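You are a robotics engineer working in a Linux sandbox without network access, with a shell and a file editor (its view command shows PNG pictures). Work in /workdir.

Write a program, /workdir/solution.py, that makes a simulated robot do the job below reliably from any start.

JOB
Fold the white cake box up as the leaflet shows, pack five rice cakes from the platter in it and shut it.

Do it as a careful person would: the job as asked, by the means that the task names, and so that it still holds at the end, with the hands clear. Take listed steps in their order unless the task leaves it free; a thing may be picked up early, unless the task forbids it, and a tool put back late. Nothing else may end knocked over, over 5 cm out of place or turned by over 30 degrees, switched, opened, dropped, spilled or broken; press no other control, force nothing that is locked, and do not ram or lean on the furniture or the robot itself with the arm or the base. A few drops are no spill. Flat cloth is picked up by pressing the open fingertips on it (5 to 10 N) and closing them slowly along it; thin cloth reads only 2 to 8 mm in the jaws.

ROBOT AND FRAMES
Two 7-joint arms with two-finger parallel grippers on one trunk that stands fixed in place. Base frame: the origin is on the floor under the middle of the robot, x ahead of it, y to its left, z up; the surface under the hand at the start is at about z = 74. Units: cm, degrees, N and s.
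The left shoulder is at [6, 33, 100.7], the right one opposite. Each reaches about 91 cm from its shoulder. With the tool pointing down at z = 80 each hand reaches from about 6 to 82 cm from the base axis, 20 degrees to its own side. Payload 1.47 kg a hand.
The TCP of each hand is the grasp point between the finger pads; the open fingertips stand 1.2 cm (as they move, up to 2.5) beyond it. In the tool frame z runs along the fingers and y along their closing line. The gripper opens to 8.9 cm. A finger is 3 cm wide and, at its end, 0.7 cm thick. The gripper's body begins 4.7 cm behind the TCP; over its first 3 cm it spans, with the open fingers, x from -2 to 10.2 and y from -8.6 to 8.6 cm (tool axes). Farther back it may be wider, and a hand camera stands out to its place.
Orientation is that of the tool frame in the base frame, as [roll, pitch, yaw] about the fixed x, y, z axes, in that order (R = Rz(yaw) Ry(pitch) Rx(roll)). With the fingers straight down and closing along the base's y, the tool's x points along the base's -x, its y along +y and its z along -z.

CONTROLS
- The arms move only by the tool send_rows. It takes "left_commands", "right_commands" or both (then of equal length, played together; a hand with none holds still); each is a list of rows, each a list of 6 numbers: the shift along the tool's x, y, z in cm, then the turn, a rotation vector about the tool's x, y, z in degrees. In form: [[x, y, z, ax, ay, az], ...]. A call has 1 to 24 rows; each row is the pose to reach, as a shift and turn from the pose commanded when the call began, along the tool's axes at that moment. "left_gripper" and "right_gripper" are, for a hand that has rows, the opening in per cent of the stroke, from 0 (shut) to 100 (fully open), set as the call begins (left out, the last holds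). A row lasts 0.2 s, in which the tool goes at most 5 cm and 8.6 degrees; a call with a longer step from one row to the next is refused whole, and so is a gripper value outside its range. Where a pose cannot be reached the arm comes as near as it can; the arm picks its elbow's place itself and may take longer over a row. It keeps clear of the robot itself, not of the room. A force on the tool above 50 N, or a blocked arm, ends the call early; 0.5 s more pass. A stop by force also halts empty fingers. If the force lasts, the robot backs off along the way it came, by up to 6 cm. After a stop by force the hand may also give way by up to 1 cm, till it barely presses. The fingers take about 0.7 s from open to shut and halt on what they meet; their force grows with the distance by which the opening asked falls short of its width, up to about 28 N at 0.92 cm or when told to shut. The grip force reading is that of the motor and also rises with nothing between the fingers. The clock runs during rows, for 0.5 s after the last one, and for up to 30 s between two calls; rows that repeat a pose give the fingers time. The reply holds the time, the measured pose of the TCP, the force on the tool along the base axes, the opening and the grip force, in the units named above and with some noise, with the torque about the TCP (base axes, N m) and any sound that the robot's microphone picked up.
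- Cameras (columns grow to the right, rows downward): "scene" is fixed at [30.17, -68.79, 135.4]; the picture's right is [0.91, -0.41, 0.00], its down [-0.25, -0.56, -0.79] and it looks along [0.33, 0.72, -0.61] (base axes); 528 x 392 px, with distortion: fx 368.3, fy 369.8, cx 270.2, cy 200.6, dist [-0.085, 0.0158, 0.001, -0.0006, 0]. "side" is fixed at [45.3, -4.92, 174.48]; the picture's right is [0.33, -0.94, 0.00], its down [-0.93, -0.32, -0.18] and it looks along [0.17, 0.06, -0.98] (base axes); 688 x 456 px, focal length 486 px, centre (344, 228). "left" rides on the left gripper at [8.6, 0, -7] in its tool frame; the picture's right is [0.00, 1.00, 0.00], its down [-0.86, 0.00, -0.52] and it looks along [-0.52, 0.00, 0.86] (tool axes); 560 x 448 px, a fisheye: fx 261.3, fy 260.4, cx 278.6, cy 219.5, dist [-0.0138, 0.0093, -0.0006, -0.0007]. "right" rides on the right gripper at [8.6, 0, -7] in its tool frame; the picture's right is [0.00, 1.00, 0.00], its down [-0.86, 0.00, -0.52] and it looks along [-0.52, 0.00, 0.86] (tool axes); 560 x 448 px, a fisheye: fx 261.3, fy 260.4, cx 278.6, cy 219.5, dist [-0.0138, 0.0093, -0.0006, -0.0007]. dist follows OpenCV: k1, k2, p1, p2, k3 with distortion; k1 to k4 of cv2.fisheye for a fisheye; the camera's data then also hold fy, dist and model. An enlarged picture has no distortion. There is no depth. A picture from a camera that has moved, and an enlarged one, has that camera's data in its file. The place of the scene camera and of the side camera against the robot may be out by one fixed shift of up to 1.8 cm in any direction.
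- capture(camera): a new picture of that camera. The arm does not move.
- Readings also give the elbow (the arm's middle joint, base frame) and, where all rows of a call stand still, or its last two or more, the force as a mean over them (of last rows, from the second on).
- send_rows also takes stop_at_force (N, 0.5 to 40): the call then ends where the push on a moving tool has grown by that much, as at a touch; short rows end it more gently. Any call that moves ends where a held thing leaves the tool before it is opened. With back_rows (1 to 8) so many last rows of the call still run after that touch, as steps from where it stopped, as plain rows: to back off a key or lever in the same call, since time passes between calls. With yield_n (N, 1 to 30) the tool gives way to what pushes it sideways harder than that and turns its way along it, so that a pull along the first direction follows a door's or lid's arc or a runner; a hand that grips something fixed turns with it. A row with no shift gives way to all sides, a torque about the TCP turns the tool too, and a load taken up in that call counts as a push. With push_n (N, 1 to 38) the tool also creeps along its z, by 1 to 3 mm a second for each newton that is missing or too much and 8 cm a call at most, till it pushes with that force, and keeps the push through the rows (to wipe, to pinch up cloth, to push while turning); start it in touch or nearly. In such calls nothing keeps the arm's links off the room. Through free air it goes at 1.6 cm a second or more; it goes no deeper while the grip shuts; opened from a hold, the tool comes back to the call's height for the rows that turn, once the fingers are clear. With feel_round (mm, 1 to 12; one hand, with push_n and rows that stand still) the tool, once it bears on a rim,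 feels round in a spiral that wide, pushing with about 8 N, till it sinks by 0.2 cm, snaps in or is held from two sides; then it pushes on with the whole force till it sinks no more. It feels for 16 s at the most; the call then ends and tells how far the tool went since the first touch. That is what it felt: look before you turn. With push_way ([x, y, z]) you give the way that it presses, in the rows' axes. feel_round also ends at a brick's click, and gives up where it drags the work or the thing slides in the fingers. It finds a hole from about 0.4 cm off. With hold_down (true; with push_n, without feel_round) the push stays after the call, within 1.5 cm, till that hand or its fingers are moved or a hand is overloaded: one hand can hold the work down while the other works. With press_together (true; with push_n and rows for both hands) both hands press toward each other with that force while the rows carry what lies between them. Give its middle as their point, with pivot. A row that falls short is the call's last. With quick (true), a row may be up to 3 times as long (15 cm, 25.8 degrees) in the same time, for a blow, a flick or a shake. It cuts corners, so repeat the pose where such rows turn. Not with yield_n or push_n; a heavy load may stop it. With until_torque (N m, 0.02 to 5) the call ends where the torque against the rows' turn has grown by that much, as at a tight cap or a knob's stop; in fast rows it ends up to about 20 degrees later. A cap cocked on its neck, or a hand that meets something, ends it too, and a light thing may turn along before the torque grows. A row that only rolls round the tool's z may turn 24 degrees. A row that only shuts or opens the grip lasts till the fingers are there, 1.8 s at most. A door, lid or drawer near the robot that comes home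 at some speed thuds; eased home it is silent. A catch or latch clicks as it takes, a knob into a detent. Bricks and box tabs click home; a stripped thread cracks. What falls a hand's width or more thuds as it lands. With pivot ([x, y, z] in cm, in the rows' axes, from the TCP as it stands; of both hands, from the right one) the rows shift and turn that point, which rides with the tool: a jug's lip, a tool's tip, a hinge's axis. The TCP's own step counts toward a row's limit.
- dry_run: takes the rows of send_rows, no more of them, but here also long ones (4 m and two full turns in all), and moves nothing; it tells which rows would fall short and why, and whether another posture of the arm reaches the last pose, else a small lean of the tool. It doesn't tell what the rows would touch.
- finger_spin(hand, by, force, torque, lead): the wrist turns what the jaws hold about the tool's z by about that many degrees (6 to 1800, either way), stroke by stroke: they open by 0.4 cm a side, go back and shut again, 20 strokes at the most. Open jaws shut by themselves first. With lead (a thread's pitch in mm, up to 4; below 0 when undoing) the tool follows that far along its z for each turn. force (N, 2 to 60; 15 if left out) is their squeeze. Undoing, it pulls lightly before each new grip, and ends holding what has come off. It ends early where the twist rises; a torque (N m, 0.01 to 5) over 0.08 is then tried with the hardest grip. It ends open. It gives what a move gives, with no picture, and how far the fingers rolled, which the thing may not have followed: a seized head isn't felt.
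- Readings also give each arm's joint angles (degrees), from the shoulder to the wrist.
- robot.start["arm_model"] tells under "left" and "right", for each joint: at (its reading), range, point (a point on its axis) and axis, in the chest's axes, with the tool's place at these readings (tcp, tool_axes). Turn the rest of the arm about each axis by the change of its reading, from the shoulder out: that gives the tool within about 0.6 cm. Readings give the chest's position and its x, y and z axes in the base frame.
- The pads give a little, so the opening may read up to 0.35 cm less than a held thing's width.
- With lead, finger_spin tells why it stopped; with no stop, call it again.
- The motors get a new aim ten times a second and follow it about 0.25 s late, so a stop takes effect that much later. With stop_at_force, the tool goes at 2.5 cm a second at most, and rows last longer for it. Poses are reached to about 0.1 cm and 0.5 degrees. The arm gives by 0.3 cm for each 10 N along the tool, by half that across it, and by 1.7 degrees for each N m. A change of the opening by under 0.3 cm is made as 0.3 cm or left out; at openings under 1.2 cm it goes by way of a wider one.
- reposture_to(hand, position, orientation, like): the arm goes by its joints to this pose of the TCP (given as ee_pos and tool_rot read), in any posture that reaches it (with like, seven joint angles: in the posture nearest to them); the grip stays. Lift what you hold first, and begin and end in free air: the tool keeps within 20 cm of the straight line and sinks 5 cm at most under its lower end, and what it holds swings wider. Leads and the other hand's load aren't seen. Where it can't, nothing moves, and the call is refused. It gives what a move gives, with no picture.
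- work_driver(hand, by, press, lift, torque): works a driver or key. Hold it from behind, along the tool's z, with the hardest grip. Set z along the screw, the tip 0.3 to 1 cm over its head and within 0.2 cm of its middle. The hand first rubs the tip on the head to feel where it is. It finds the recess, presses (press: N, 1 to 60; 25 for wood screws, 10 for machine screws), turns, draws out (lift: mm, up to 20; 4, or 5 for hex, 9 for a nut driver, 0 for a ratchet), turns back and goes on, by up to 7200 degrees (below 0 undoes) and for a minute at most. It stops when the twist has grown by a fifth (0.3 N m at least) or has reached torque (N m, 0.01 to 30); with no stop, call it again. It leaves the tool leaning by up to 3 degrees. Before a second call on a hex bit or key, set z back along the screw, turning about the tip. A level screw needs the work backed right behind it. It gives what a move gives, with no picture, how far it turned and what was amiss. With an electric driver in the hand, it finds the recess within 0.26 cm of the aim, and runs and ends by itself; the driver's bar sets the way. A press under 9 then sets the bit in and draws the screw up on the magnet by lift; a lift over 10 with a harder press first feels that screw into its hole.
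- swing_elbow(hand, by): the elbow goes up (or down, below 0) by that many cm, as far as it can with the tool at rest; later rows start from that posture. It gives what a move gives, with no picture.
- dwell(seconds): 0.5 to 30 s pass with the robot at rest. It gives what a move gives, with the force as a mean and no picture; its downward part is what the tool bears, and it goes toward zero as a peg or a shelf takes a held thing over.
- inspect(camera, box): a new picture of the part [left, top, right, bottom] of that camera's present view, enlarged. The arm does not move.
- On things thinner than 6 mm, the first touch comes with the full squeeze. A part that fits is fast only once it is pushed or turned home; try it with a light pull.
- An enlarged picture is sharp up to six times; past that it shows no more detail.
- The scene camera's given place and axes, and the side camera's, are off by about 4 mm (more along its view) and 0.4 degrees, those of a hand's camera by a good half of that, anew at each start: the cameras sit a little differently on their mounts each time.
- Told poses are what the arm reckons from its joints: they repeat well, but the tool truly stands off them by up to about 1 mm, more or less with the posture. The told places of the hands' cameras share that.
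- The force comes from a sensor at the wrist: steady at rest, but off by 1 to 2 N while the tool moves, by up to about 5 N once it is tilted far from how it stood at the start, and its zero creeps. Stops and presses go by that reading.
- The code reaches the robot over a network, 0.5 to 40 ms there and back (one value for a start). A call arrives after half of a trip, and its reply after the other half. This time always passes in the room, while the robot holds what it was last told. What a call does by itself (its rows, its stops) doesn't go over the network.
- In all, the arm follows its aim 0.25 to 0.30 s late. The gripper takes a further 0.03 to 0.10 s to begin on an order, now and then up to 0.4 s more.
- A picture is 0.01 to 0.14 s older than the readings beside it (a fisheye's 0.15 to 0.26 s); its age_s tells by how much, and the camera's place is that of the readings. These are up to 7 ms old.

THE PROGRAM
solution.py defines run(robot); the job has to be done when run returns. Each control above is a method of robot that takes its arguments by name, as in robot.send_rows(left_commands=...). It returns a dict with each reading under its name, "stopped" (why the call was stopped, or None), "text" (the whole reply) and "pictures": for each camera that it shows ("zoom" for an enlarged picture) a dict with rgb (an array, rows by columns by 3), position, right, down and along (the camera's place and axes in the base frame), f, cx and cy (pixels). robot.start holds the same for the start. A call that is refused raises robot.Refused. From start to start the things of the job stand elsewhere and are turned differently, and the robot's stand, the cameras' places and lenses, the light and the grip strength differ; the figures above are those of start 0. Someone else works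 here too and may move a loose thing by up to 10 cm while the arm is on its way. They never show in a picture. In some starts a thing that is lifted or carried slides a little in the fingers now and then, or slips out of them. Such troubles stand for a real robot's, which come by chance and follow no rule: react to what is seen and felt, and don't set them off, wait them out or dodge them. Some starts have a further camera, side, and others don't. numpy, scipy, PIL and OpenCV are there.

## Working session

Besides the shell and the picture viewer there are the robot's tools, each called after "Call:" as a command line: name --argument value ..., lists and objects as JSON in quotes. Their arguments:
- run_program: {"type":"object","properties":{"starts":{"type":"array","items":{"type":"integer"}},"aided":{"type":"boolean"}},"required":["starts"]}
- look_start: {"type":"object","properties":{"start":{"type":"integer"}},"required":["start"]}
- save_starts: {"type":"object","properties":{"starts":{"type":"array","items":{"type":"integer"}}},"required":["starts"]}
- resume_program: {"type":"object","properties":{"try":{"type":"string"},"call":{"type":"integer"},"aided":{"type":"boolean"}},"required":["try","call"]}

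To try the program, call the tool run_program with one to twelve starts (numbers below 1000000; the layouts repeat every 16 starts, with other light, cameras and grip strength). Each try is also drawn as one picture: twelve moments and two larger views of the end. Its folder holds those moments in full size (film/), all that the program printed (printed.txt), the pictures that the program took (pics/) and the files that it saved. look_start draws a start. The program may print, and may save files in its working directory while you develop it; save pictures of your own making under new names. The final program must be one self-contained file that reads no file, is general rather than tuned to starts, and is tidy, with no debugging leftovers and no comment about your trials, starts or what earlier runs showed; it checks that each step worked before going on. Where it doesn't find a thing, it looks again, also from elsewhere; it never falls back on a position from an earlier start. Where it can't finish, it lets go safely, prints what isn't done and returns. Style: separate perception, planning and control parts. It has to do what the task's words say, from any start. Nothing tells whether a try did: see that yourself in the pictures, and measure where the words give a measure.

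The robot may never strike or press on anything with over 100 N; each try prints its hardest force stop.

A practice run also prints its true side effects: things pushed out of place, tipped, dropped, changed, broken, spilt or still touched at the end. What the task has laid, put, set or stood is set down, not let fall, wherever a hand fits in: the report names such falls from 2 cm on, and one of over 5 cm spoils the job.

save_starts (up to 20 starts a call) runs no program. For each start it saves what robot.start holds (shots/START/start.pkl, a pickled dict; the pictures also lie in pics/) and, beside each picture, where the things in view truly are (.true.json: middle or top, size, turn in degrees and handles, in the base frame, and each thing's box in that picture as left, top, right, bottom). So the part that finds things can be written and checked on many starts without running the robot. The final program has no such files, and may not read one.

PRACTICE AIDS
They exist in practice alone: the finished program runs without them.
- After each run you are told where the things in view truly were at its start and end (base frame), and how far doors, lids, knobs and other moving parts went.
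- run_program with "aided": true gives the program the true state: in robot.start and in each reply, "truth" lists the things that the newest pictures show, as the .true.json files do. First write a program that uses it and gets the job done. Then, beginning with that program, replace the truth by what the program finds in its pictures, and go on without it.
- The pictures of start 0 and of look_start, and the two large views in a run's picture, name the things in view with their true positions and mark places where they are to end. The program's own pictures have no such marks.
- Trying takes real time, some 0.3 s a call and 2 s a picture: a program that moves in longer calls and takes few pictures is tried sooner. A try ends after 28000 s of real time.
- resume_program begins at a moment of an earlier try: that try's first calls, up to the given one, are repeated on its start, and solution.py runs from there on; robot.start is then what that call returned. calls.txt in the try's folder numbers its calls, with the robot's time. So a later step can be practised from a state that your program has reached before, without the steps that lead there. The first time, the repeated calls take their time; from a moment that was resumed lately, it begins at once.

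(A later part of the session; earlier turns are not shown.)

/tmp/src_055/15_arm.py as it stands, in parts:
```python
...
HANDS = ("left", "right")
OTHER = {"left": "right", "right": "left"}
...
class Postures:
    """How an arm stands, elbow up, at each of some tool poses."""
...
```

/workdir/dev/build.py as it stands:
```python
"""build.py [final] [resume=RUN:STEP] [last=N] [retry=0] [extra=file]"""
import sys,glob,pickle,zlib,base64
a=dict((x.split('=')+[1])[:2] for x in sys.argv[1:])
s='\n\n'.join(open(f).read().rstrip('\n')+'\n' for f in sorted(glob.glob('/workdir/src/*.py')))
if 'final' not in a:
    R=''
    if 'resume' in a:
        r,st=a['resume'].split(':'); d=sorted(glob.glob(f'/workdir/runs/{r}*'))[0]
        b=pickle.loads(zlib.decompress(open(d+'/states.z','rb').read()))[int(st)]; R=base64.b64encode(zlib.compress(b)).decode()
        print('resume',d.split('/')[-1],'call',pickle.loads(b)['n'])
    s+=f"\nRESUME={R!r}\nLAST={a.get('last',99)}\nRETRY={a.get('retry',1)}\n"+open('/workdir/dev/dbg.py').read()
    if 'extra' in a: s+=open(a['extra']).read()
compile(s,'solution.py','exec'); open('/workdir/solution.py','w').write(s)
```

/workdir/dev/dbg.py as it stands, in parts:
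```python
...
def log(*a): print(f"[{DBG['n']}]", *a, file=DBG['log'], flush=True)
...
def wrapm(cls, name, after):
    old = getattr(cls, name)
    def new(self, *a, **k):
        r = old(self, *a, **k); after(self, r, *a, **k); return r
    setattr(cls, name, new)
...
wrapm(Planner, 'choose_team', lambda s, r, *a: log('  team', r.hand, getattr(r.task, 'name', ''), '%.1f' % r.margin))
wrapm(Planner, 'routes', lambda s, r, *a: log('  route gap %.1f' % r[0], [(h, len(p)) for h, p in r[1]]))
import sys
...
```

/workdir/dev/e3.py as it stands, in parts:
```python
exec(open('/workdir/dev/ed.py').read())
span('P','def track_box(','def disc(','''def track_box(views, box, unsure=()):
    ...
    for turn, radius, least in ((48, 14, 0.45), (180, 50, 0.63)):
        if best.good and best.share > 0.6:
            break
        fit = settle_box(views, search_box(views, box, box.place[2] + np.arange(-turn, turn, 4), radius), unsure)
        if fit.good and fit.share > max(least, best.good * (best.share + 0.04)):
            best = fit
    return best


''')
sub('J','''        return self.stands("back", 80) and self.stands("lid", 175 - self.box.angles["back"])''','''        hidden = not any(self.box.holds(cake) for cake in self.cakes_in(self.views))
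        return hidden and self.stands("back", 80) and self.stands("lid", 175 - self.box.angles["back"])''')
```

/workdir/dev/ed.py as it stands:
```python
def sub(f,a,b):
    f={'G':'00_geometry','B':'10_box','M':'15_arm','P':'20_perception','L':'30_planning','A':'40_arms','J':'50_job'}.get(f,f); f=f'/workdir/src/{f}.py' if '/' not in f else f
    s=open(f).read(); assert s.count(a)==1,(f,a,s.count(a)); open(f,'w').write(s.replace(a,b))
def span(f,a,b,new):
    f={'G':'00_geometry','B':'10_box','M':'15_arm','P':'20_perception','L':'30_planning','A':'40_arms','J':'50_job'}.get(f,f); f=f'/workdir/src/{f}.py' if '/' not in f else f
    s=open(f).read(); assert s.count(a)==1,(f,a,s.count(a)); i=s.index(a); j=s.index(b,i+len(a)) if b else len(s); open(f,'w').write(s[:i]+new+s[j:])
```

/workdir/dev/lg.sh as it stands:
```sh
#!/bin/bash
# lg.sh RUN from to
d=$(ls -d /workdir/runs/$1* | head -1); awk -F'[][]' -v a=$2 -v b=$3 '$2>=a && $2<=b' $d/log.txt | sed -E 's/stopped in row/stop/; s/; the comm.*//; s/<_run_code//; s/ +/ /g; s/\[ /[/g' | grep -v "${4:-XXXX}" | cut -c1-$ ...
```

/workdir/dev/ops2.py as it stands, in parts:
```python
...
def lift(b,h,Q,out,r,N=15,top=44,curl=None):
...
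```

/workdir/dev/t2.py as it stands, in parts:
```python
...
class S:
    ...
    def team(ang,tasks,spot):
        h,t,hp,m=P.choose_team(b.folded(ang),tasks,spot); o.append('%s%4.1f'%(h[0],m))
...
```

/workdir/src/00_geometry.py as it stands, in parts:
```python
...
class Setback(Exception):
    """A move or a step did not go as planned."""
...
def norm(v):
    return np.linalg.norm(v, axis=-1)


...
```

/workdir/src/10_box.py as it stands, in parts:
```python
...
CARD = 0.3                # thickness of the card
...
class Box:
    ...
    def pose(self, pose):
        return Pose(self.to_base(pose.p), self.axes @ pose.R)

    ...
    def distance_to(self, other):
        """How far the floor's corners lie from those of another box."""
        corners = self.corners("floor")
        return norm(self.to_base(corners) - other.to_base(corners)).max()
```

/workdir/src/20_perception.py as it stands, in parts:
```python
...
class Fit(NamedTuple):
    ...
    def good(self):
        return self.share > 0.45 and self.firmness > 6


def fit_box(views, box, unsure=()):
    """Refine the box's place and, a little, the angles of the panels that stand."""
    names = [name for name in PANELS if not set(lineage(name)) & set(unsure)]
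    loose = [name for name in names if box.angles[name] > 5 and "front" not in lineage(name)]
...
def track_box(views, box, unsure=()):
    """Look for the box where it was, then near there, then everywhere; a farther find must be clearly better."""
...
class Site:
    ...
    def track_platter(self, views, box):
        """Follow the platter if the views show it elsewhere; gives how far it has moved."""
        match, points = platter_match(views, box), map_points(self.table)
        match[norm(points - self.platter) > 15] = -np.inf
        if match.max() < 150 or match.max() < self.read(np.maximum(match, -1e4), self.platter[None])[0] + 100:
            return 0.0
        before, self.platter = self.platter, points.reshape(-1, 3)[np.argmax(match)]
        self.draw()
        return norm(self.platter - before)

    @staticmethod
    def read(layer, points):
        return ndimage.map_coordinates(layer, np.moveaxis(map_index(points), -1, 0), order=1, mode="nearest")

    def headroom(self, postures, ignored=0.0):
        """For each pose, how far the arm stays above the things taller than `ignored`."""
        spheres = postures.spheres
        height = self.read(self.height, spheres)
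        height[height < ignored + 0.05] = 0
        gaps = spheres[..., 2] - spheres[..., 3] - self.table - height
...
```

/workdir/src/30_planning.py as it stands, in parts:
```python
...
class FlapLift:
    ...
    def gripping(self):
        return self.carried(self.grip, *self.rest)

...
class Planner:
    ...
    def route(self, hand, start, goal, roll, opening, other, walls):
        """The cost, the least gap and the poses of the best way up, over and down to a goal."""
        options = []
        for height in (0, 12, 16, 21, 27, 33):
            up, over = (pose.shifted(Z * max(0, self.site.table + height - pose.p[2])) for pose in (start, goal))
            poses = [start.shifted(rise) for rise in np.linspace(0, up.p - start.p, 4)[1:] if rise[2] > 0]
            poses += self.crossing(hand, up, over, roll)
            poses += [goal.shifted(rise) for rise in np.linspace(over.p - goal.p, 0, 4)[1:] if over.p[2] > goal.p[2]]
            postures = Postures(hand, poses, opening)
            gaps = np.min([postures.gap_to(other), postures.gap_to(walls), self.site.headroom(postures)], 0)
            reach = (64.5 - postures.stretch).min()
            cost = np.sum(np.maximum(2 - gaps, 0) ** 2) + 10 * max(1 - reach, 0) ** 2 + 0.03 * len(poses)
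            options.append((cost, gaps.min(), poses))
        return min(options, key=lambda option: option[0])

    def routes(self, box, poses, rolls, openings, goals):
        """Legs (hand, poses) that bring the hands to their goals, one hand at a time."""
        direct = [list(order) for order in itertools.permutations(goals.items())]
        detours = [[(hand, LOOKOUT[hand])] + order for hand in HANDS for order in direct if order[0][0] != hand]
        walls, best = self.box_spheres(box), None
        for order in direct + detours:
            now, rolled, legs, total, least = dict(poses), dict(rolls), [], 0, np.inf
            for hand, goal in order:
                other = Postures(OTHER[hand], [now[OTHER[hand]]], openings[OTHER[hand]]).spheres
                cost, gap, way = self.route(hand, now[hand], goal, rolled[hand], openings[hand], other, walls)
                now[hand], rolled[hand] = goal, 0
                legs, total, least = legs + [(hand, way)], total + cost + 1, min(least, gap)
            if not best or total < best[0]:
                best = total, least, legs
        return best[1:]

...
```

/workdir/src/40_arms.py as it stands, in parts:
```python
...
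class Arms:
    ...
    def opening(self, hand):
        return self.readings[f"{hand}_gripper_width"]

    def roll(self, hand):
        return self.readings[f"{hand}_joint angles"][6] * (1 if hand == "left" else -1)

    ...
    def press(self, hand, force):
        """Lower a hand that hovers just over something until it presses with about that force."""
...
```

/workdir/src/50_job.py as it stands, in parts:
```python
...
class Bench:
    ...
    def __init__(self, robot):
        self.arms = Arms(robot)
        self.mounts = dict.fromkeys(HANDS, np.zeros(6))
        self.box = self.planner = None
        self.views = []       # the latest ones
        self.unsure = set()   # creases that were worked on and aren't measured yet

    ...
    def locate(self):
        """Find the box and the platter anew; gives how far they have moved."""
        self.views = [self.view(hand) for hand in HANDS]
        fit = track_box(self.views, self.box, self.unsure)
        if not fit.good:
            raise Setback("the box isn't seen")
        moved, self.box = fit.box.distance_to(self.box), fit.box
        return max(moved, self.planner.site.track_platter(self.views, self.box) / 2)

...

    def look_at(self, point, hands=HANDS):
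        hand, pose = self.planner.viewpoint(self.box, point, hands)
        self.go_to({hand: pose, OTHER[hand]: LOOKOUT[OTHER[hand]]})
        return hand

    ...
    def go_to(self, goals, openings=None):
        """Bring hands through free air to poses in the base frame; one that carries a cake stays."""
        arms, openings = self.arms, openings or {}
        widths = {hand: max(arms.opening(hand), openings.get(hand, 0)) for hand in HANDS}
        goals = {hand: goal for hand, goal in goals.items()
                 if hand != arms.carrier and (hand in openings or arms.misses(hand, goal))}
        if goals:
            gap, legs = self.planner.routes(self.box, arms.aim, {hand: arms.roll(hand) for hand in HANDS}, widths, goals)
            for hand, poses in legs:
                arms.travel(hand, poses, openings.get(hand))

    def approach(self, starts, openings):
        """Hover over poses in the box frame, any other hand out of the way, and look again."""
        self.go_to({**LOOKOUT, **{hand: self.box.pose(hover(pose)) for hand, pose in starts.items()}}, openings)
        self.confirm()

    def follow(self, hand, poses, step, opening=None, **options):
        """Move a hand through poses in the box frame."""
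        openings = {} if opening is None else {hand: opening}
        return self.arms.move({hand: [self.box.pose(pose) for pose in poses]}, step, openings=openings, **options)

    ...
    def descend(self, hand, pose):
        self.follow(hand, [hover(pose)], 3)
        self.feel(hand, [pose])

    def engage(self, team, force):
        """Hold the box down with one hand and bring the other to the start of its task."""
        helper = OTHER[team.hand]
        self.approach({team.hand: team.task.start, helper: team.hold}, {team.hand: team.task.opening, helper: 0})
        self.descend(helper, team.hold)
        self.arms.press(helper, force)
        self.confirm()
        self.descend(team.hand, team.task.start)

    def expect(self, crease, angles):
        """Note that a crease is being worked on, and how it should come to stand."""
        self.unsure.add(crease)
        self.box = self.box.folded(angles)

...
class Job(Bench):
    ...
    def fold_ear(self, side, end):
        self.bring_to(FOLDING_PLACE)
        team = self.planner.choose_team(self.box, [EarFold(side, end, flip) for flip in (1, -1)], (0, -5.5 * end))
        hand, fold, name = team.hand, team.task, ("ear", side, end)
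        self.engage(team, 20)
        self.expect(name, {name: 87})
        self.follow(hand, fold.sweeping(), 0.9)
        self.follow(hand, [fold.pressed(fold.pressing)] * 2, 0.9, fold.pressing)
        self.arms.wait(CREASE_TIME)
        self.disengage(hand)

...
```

View /workdir/pics/m.png

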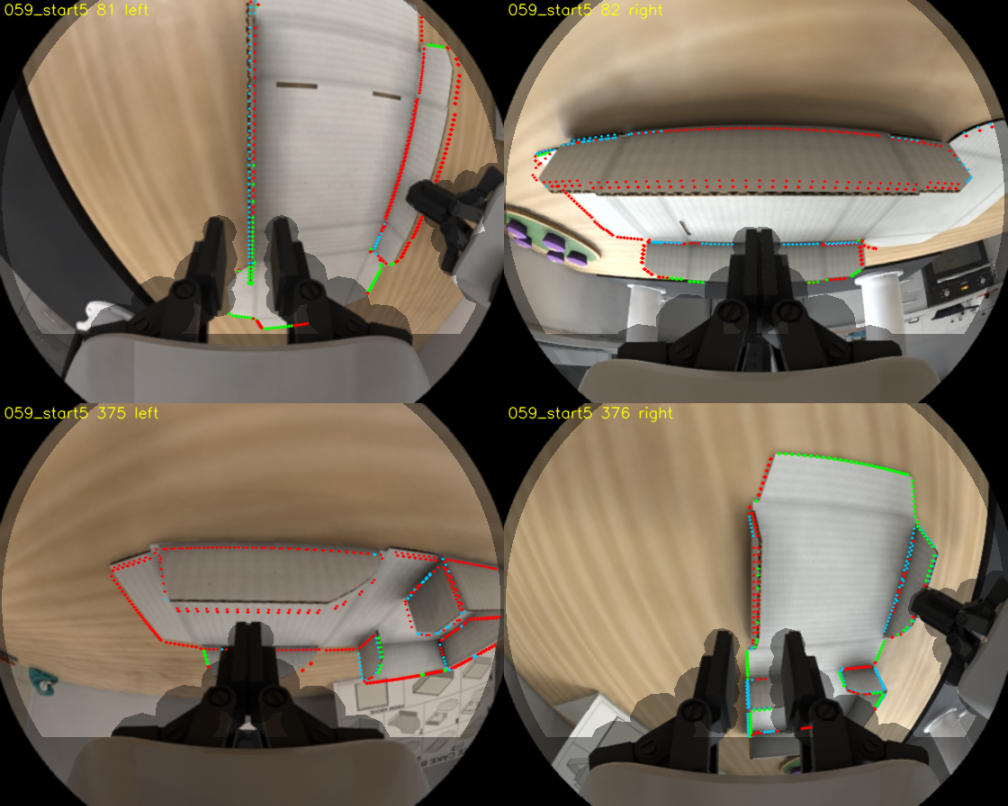

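```bash
cd /workdir; for r in 065_start12 065_start14 065_start9 065_start11; do echo "#### $r"; W=170 bash dev/lg.sh $r 0 2000 | grep -vE "travel<|route gap|look moved|withdraw|descend" | awk '/step 11/{p=1} /step 12/{p=0} p' | cut -c1-190 | head -40; done
```

```text
#### 065_start12
[309] === step 11 lift the lid
[309] team right 3.9
[316] press<engage l p[-0.07 -0.96 2.72] F[1.8 -1.1 5.7] w0.0/15.3 
[317] press<engage l p[-0.13 -0.95 2.7 ] F[5.7 -2.5 14.3] w0.0/15.7 
[318] press<engage l p[-0.21 -0.91 2.72] F[6.9 -3. 17.5] w0.0/15.7 
[323] lift_lid r p[-0. 29.1 4.01] F[-0.1 -0.3 -0.2] w0.28/17.6 H0 flap=84 !! stop 3 (left hand): the force on the tool passed its limit at 50 N (the readings are from aft
[323] SETBACK stop 3 (left hand): the force on the tool passed its limit at 50 N (the readings are from after the stop)
[324] grip<release r p[-0. 29.1 3.92] F[0.2 -0.2 -0.6] w3.0/0.0 H0 flap=64 
[330] team right 3.8
[337] press<engage l p[-0.08 -1.03 2.72] F[2.3 -1.2 6.1] w0.0/15.0 
[338] press<engage l p[-0.27 -0.95 2.72] F[2.4 -1.5 12.2] w0.0/14.7 
[339] press<engage l p[-0.27 -0.95 2.71] F[5.4 -2.8 17.8] w0.0/14.8 
[344] lift_lid r p[-0.08 28.9 4.01] F[-0.2 -1. -0.5] w0.28/18.0 H3 flap=84 !! stop 3 (left hand): the force on the tool passed its limit at 50 N (the readings are from af
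[344] SETBACK stop 3 (left hand): the force on the tool passed its limit at 50 N (the readings are from after the stop)
[345] grip<release r p[-0.08 28.91 4.01] F[0.3 -0. -0.9] w3.0/0.1 H1 flap=64 
[351] team right 3.7
[358] press<engage l p[0. -1.02 2.73] F[0.9 -0.9 4.2] w0.0/15.3 
[359] press<engage l p[-0.08 -0.96 2.71] F[4.6 -3.5 14.1] w0.0/14.8 
[360] press<engage l p[-0.1 -0.95 2.7 ] F[6.4 -4.4 17.8] w0.0/14.7 
[365] lift_lid r p[-0.04 28.96 4.02] F[-0.5 3.4 -0.4] w0.28/18.3 H17 flap=80 
[366] lift_lid r p[0.02 25.74 14.07] F[-1.5 -4.3 -4.4] w0.32/17.7 H14 lid=10 flap=59 
[367] lift_lid r p[0.01 19.32 20.4 ] F[-0.7 -2.2 -5.8] w0.32/18.5 H14 flap=44 
[368] wait<lift_lid l p[-0.17 -0.64 2.7 ] F[1.6 2.5 14. ] w0.0/14.6 r p[-0.02 19.31 20.43] F[-1.1 -2.6 -5.9] w0.32/18.0 
[369] lift_lid r p[-0.1 25.57 14.26] F[-0.6 5.3 2.5] w0.28/17.6 H14 lid=4 flap=61 
[370] grip<lift_lid r p[-0.08 25.58 14.28] F[-0.1 -0.2 -0.7] w3.0/0.1 H14 lid=1 
[376] fold back=16 lid=3 clear 47 true back=19
[376] === done 11 err [0. -0. -0.3] true [48.2, -4.7, 74.2] 164.0 tilt 0 belief front=91 top=79 inner=95 back=16 lid=3 flap=61 s+=91 w+=91 e++=86 e+-=85 s-=88 w-=96 e-+=8
#### 065_start14
[304] === step 11 lift the lid
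[304] team right 3.9
[311] press<engage l p[-0.01 -0.94 2.8 ] F[0.7 -2.1 6. ] w0.0/22.4 
[312] press<engage l p[-0.03 -0.92 2.78] F[4.3 -4. 14.9] w0.0/22.0 
[313] press<engage l p[-0.07 -0.91 2.77] F[5.8 -4.6 18.4] w0.0/22.2 
[318] lift_lid r p[-0.01 29.01 4.03] F[-0.4 -0.1 0.5] w0.28/25.0 H1 flap=84 !! stop 3 (left hand): the force on the tool passed its limit at 50 N (the readings are from a
[318] SETBACK stop 3 (left hand): the force on the tool passed its limit at 50 N (the readings are from after the stop)
[319] grip<release r p[-0. 29.02 4.03] F[-0.6 0.2 0. ] w3.0/0.0 H1 flap=64 
[325] team right 3.8
[332] press<engage l p[-0.07 -0.96 2.8 ] F[1.5 -2.6 7.2] w0.0/22.2 
[333] press<engage l p[-0.13 -0.92 2.79] F[4.7 -4.1 15.2] w0.0/21.7 
[334] press<engage l p[-0.15 -0.9 2.79] F[5.5 -4.4 17.4] w0.0/22.2 
[339] lift_lid r p[-0.03 29.13 4.04] F[-2. 5. 0.2] w0.28/25.2 H17 flap=80 
[340] lift_lid r p[0.08 25.82 14.08] F[-1.4 -4.4 -3.9] w0.32/25.0 H16 lid=9 flap=59 
[341] lift_lid r p[0.07 19.28 20.56] F[-1.2 -2.6 -6.1] w0.32/25.4 H16 flap=44 
[342] wait<lift_lid l p[-0.3 -0.72 2.82] F[1. 1.1 16.1] w0.0/22.1 r p[0.04 19.27 20.59] F[-1.8 -2.8 -6.3] w0.32/24.3 
[343] lift_lid r p[-0.05 25.64 14.37] F[-1.1 4.4 2.4] w0.32/24.8 H15 lid=4 flap=61 
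[344] grip<lift_lid r p[-0.02 25.58 14.41] F[-0.8 0.4 -0.1] w3.0/0.2 H15 lid=1 
[350] fold back=16 lid=3 clear 36 true back=19
[350] === done 11 err [0.2 0.1 0.2] true [47.8, -4.0, 74.2] 164.0 tilt 0 belief front=90 top=79 inner=95 back=16 lid=3 flap=62 s+=91 w+=90 e++=87 e+-=84 s-=88 w-=95 e-+=8
#### 065_start9
[374] === step 11 lift the lid
[374] team right 3.9
[381] press<engage l p[-0.09 -0.93 2.63] F[-0.1 -0.1 2.4] w0.0/22.2 
[382] press<engage l p[-0.09 -0.93 2.6 ] F[4.5 -2.2 12.8] w0.0/22.2 
[383] press<engage l p[-0.1 -0.93 2.59] F[7.4 -3.4 18.6] w0.0/21.9 
[388] lift_lid r p[0.08 29.23 3.92] F[0.2 7.1 1.1] w0.32/24.4 H16 flap=81 
[389] lift_lid r p[0.06 25.87 14.06] F[-0.2 -1.9 -1.8] w0.32/24.6 H15 lid=10 flap=59 
[390] lift_lid r p[-0.01 19.29 20.42] F[0.6 -1.3 -3.6] w0.32/24.5 H15 flap=44 
[391] wait<lift_lid l p[-0.33 -0.62 2.6 ] F[0.9 1.7 14.4] w0.0/22.0 r p[-0.05 19.32 20.43] F[-0.1 -1.7 -3.9] w0.28/24.8 lid=8 
[392] lift_lid r p[-0.12 25.69 14.29] F[-0. 6.5 4.6] w0.28/24.6 H15 lid=6 flap=61 
[393] grip<lift_lid r p[-0.1 25.72 14.31] F[0.2 0.5 1.1] w3.0/0.5 H14 lid=1 
[399] fold back=18 clear 55 true back=19
[399] === done 11 err [-0. 0.1 0.3] true [48.0, -3.8, 74.1] 164.0 tilt 0 belief front=91 top=79 inner=96 back=18 flap=64 s+=91 w+=92 e++=88 e+-=86 s-=89 w-=94 e-+=86 e--=
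#### 065_start11
[386] === step 11 lift the lid
[386] team right 3.9
[394] press<engage l p[-0.03 -0.99 2.59] F[1. -0.3 2.3] w0.0/22.5 
[395] press<engage l p[-0.08 -0.97 2.57] F[4.7 -1.8 11.2] w0.0/21.9 
[396] press<engage l p[-0.09 -0.96 2.55] F[6.9 -2.7 16.7] w0.0/22.1 
[401] lift_lid r p[-0.16 28.99 3.98] F[-2. 0.9 -0.6] w0.29/24.9 H15 flap=80 
[402] lift_lid r p[0.12 25.84 13.95] F[0.8 -4.2 -4.2] w0.33/25.0 H13 lid=10 flap=59 
[403] lift_lid r p[-0.01 19.35 20.4 ] F[0.4 -2.9 -5.9] w0.33/25.1 H13 flap=44 
[404] wait<lift_lid l p[-0.28 -0.6 2.6 ] F[1.3 2.9 13.4] w0.0/22.5 r p[-0.04 19.34 20.42] F[-0. -3.2 -6. ] w0.33/24.7 
[405] lift_lid r p[-0.08 25.59 14.19] F[-0.5 2.5 0.9] w0.29/25.0 H13 lid=4 flap=62 
[406] grip<lift_lid r p[0.02 25.49 14.06] F[0.5 -0.7 -0.2] w3.0/0.7 H13 lid=1 
[412] fold back=17 clear 58 true back=19
[412] === done 11 err [-0.1 -0. 0.2] true [48.0, -3.8, 74.1] 164.0 tilt 0 belief front=91 top=80 inner=96 back=17 flap=63 s+=90 w+=92 e++=87 e+-=87 s-=89 w-=94 e-+=85 e--
```

```bash
cd /workdir; ls runs/065_start12 | head -20; grep -h "passed its limit" runs/*/log.txt | grep -v SETBACK | cut -c1-330; sed -n '323p;344p' runs/065_start12/calls.txt | cut -c1-600; grep -l "passed its limit" runs/*/log.txt
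```

```text
calls.txt
film
film.png
log.txt
looks.pkl
pics
printed.txt
solution.py
states.z
[582]     shut_lid<_run_code r p[-0.56  7.64  9.84] F[0.2 0.5 2.5] w7.72/0.1 back=69 lid=58 !! stopped in row 14 (right hand): the force on the tool passed its limit at 57 N (the readings are from after the stop); the commanded pose is now the measured one
[145]     fold_ear<_run_code r p[-6.81  3.8   4.45] F[-0.2 -0.8  0.7] w3.29/0.7 e-+=147 !! stopped in row 2 (left hand): the force on the tool passed its limit at 50 N (the readings are from after the stop); the commanded pose is now the measured one
[108]     fold_ear<_run_code r p[-6.45 -6.54  4.62] F[-0.9 -0.9  0.7] w4.32/0.0 s+=70 s-=128 e--=1 !! stopped in row 19 (left hand): the force on the tool passed its limit at 50 N (the readings are from after the stop); the commanded pose is now the measured one
[24]     lift_edge<fold_by_edge l p[10.23 -0.05  2.22] F[0.9 0.7 1.7] w6.05/0.8  !! stopped in row 5 (right hand): the force on the tool passed its limit at 50 N (the readings are from after the stop); the commanded pose is now the measured one
[27]     lift_edge<fold_by_edge l p[-10.33   0.02   2.22] F[0.9 0.2 1.3] w6.03/0.3 H0  !! stopped in row 2 (right hand): the force on the tool passed its limit at 50 N (the readings are from after the stop); the commanded pose is now the measured one
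[323]     lift_lid<_run_code r p[-0.   29.1   4.01] F[-0.1 -0.3 -0.2] w0.28/17.6 H0 flap=84 !! stopped in row 3 (left hand): the force on the tool passed its limit at 50 N (the readings are from after the stop); the commanded pose is now the measured one
[344]     lift_lid<_run_code r p[-0.08 28.9   4.01] F[-0.2 -1.  -0.5] w0.28/18.0 H3 flap=84 !! stopped in row 3 (left hand): the force on the tool passed its limit at 50 N (the readings are from after the stop); the commanded pose is now the measured one
[318]     lift_lid<_run_code r p[-0.01 29.01  4.03] F[-0.4 -0.1  0.5] w0.28/25.0 H1 flap=84 !! stopped in row 3 (left hand): the force on the tool passed its limit at 50 N (the readings are from after the stop); the commanded pose is now the measured one
323 639.8 s send_rows
344 671.0 s send_rows
runs/056_start7/log.txt
runs/058_start0/log.txt
runs/058_start1/log.txt
runs/058_start6/log.txt
runs/059_start2/log.txt
runs/065_start12/log.txt
runs/065_start14/log.txt
```

```bash
cd /workdir; python3 - <<'E'
exec(open('dev/ed.py').read())
sub('P','''        return self.share > 0.45 and self.firmness > 6
''','''        return self.share > 0.45 and self.firmness > 6

    def bears_out(self, box):
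        """Whether the box is where it was thought to be, which takes fewer edges than to find it."""
        return self.share > 0.6 and self.firmness > (2 if self.box.distance_to(box) < 0.7 else 6)
''')
sub('P','''        if best.good and best.share > 0.6:
            break
''','''        if best.bears_out(box):
            break
''')
sub('P','''            best = fit
    return best


def disc''','''            best = fit
    if not (best.good or best.bears_out(box)):
        raise Setback("the box isn't seen")
    return best.box


def disc''')
span('J','''        fit = track_box(self.views, self.box, self.unsure)''','''    def look_at''','''        before, self.box = self.box, track_box(self.views, self.box, self.unsure)
        return max(self.box.distance_to(before), self.planner.site.track_platter(self.views, self.box) / 2)

    def confirm(self):
        """Make sure that nothing has moved.  Where the box shows badly twice, the view is at fault."""
        eyes = np.array([self.arms.pose(hand).p for hand in HANDS])
        try:
            moved = self.locate()
        except Setback:
            if any(norm(eyes - poor).max() < 1.5 for poor in self.poor_views):
                return
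            self.poor_views.append(eyes)
            raise
        if moved > 1.5:
            raise Setback("something has moved")

''')
sub('J','''        self.unsure = set()   # creases''','''        self.poor_views = []  # places of the hands from which the box couldn't be made out
        self.unsure = set()   # creases''')
span('J','''    def engage(self, team, force):''','''    def expect''','''    def assemble(self, team):
        helper = OTHER[team.hand]
        self.approach({team.hand: team.task.start, helper: team.hold}, {team.hand: team.task.opening, helper: 0})

    def hold_down(self, team, force):
        self.descend(OTHER[team.hand], team.hold)
        self.arms.press(OTHER[team.hand], force)

    def engage(self, team, force):
        """Hold the box down with one hand and bring the other to the start of its task."""
        self.assemble(team)
        self.hold_down(team, force)
        self.confirm()
        self.descend(team.hand, team.task.start)

''')
sub('J','''        self.engage(team, 20)
        self.follow(hand, [lift.gripping()] * 3, 0.5, 0)
        if self.arms.opening(hand) < CARD / 2:
            raise Setback("the flap isn't between the fingers")
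''','''        self.assemble(team)
        self.descend(hand, lift.start)
        self.follow(hand, [lift.gripping()] * 3, 0.5, 0)
        if self.arms.opening(hand) < CARD / 2:
            raise Setback("the flap isn't between the fingers")
        self.confirm()
        self.hold_down(team, 20)
''')
sub('J','''            gap, legs = self.planner.routes(self.box, arms.aim, {hand: arms.roll(hand) for hand in HANDS}, widths, goals)
            for hand, poses in legs:''','''            rolls = {hand: arms.roll(hand) for hand in HANDS}
            for hand, poses in self.planner.routes(self.box, arms.aim, rolls, widths, goals):''')
sub('L','''        """The cost, the least gap and the poses of the best way up, over and down to a goal."""''','''        """The cost and the poses of the best way up, over and down to a goal."""''')
sub('L','''            options.append((cost, gaps.min(), poses))''','''            options.append((cost, poses))''')
span('L','''            now, rolled, legs, total, least =''','''    @staticmethod
    def cake_grip''','''            now, rolled, legs, total = dict(poses), dict(rolls), [], 0
            for hand, goal in order:
                other = Postures(OTHER[hand], [now[OTHER[hand]]], openings[OTHER[hand]]).spheres
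                cost, way = self.route(hand, now[hand], goal, rolled[hand], openings[hand], other, walls)
                now[hand], rolled[hand] = goal, 0
                legs, total = legs + [(hand, way)], total + cost + 1
            if not best or total < best[0]:
                best = total, legs
        return best[1]

''')
sub('/workdir/dev/dbg.py','''wrapm(Planner, 'routes', lambda s, r, *a: log('  route gap %.1f' % r[0], [(h, len(p)) for h, p in r[1]]))''','''wrapm(Planner, 'routes', lambda s, r, *a: log('  route gap', [(h, len(p)) for h, p in r]))''')
E
python3 dev/build.py
```

```text
(no output)
```

```bash
cd /workdir; python3 - <<'E'
exec(open('dev/ed.py').read())
sub('J','''        self.confirm()
        self.hold_down(team, 20)
''','''        self.hold_down(team, 20)
''')
E
python3 dev/build.py; grep -n "track_box" dev/*.py | head
```

```text
dev/e3.py:2:span('P','def track_box(','def disc(','''def track_box(views, box, unsure=()):
dev/t5.py:13:        f=track_box(vs,B,a['unsure'])
dev/t8.py:6:        box=track_box(V,belief(a),{'back'}).box
```

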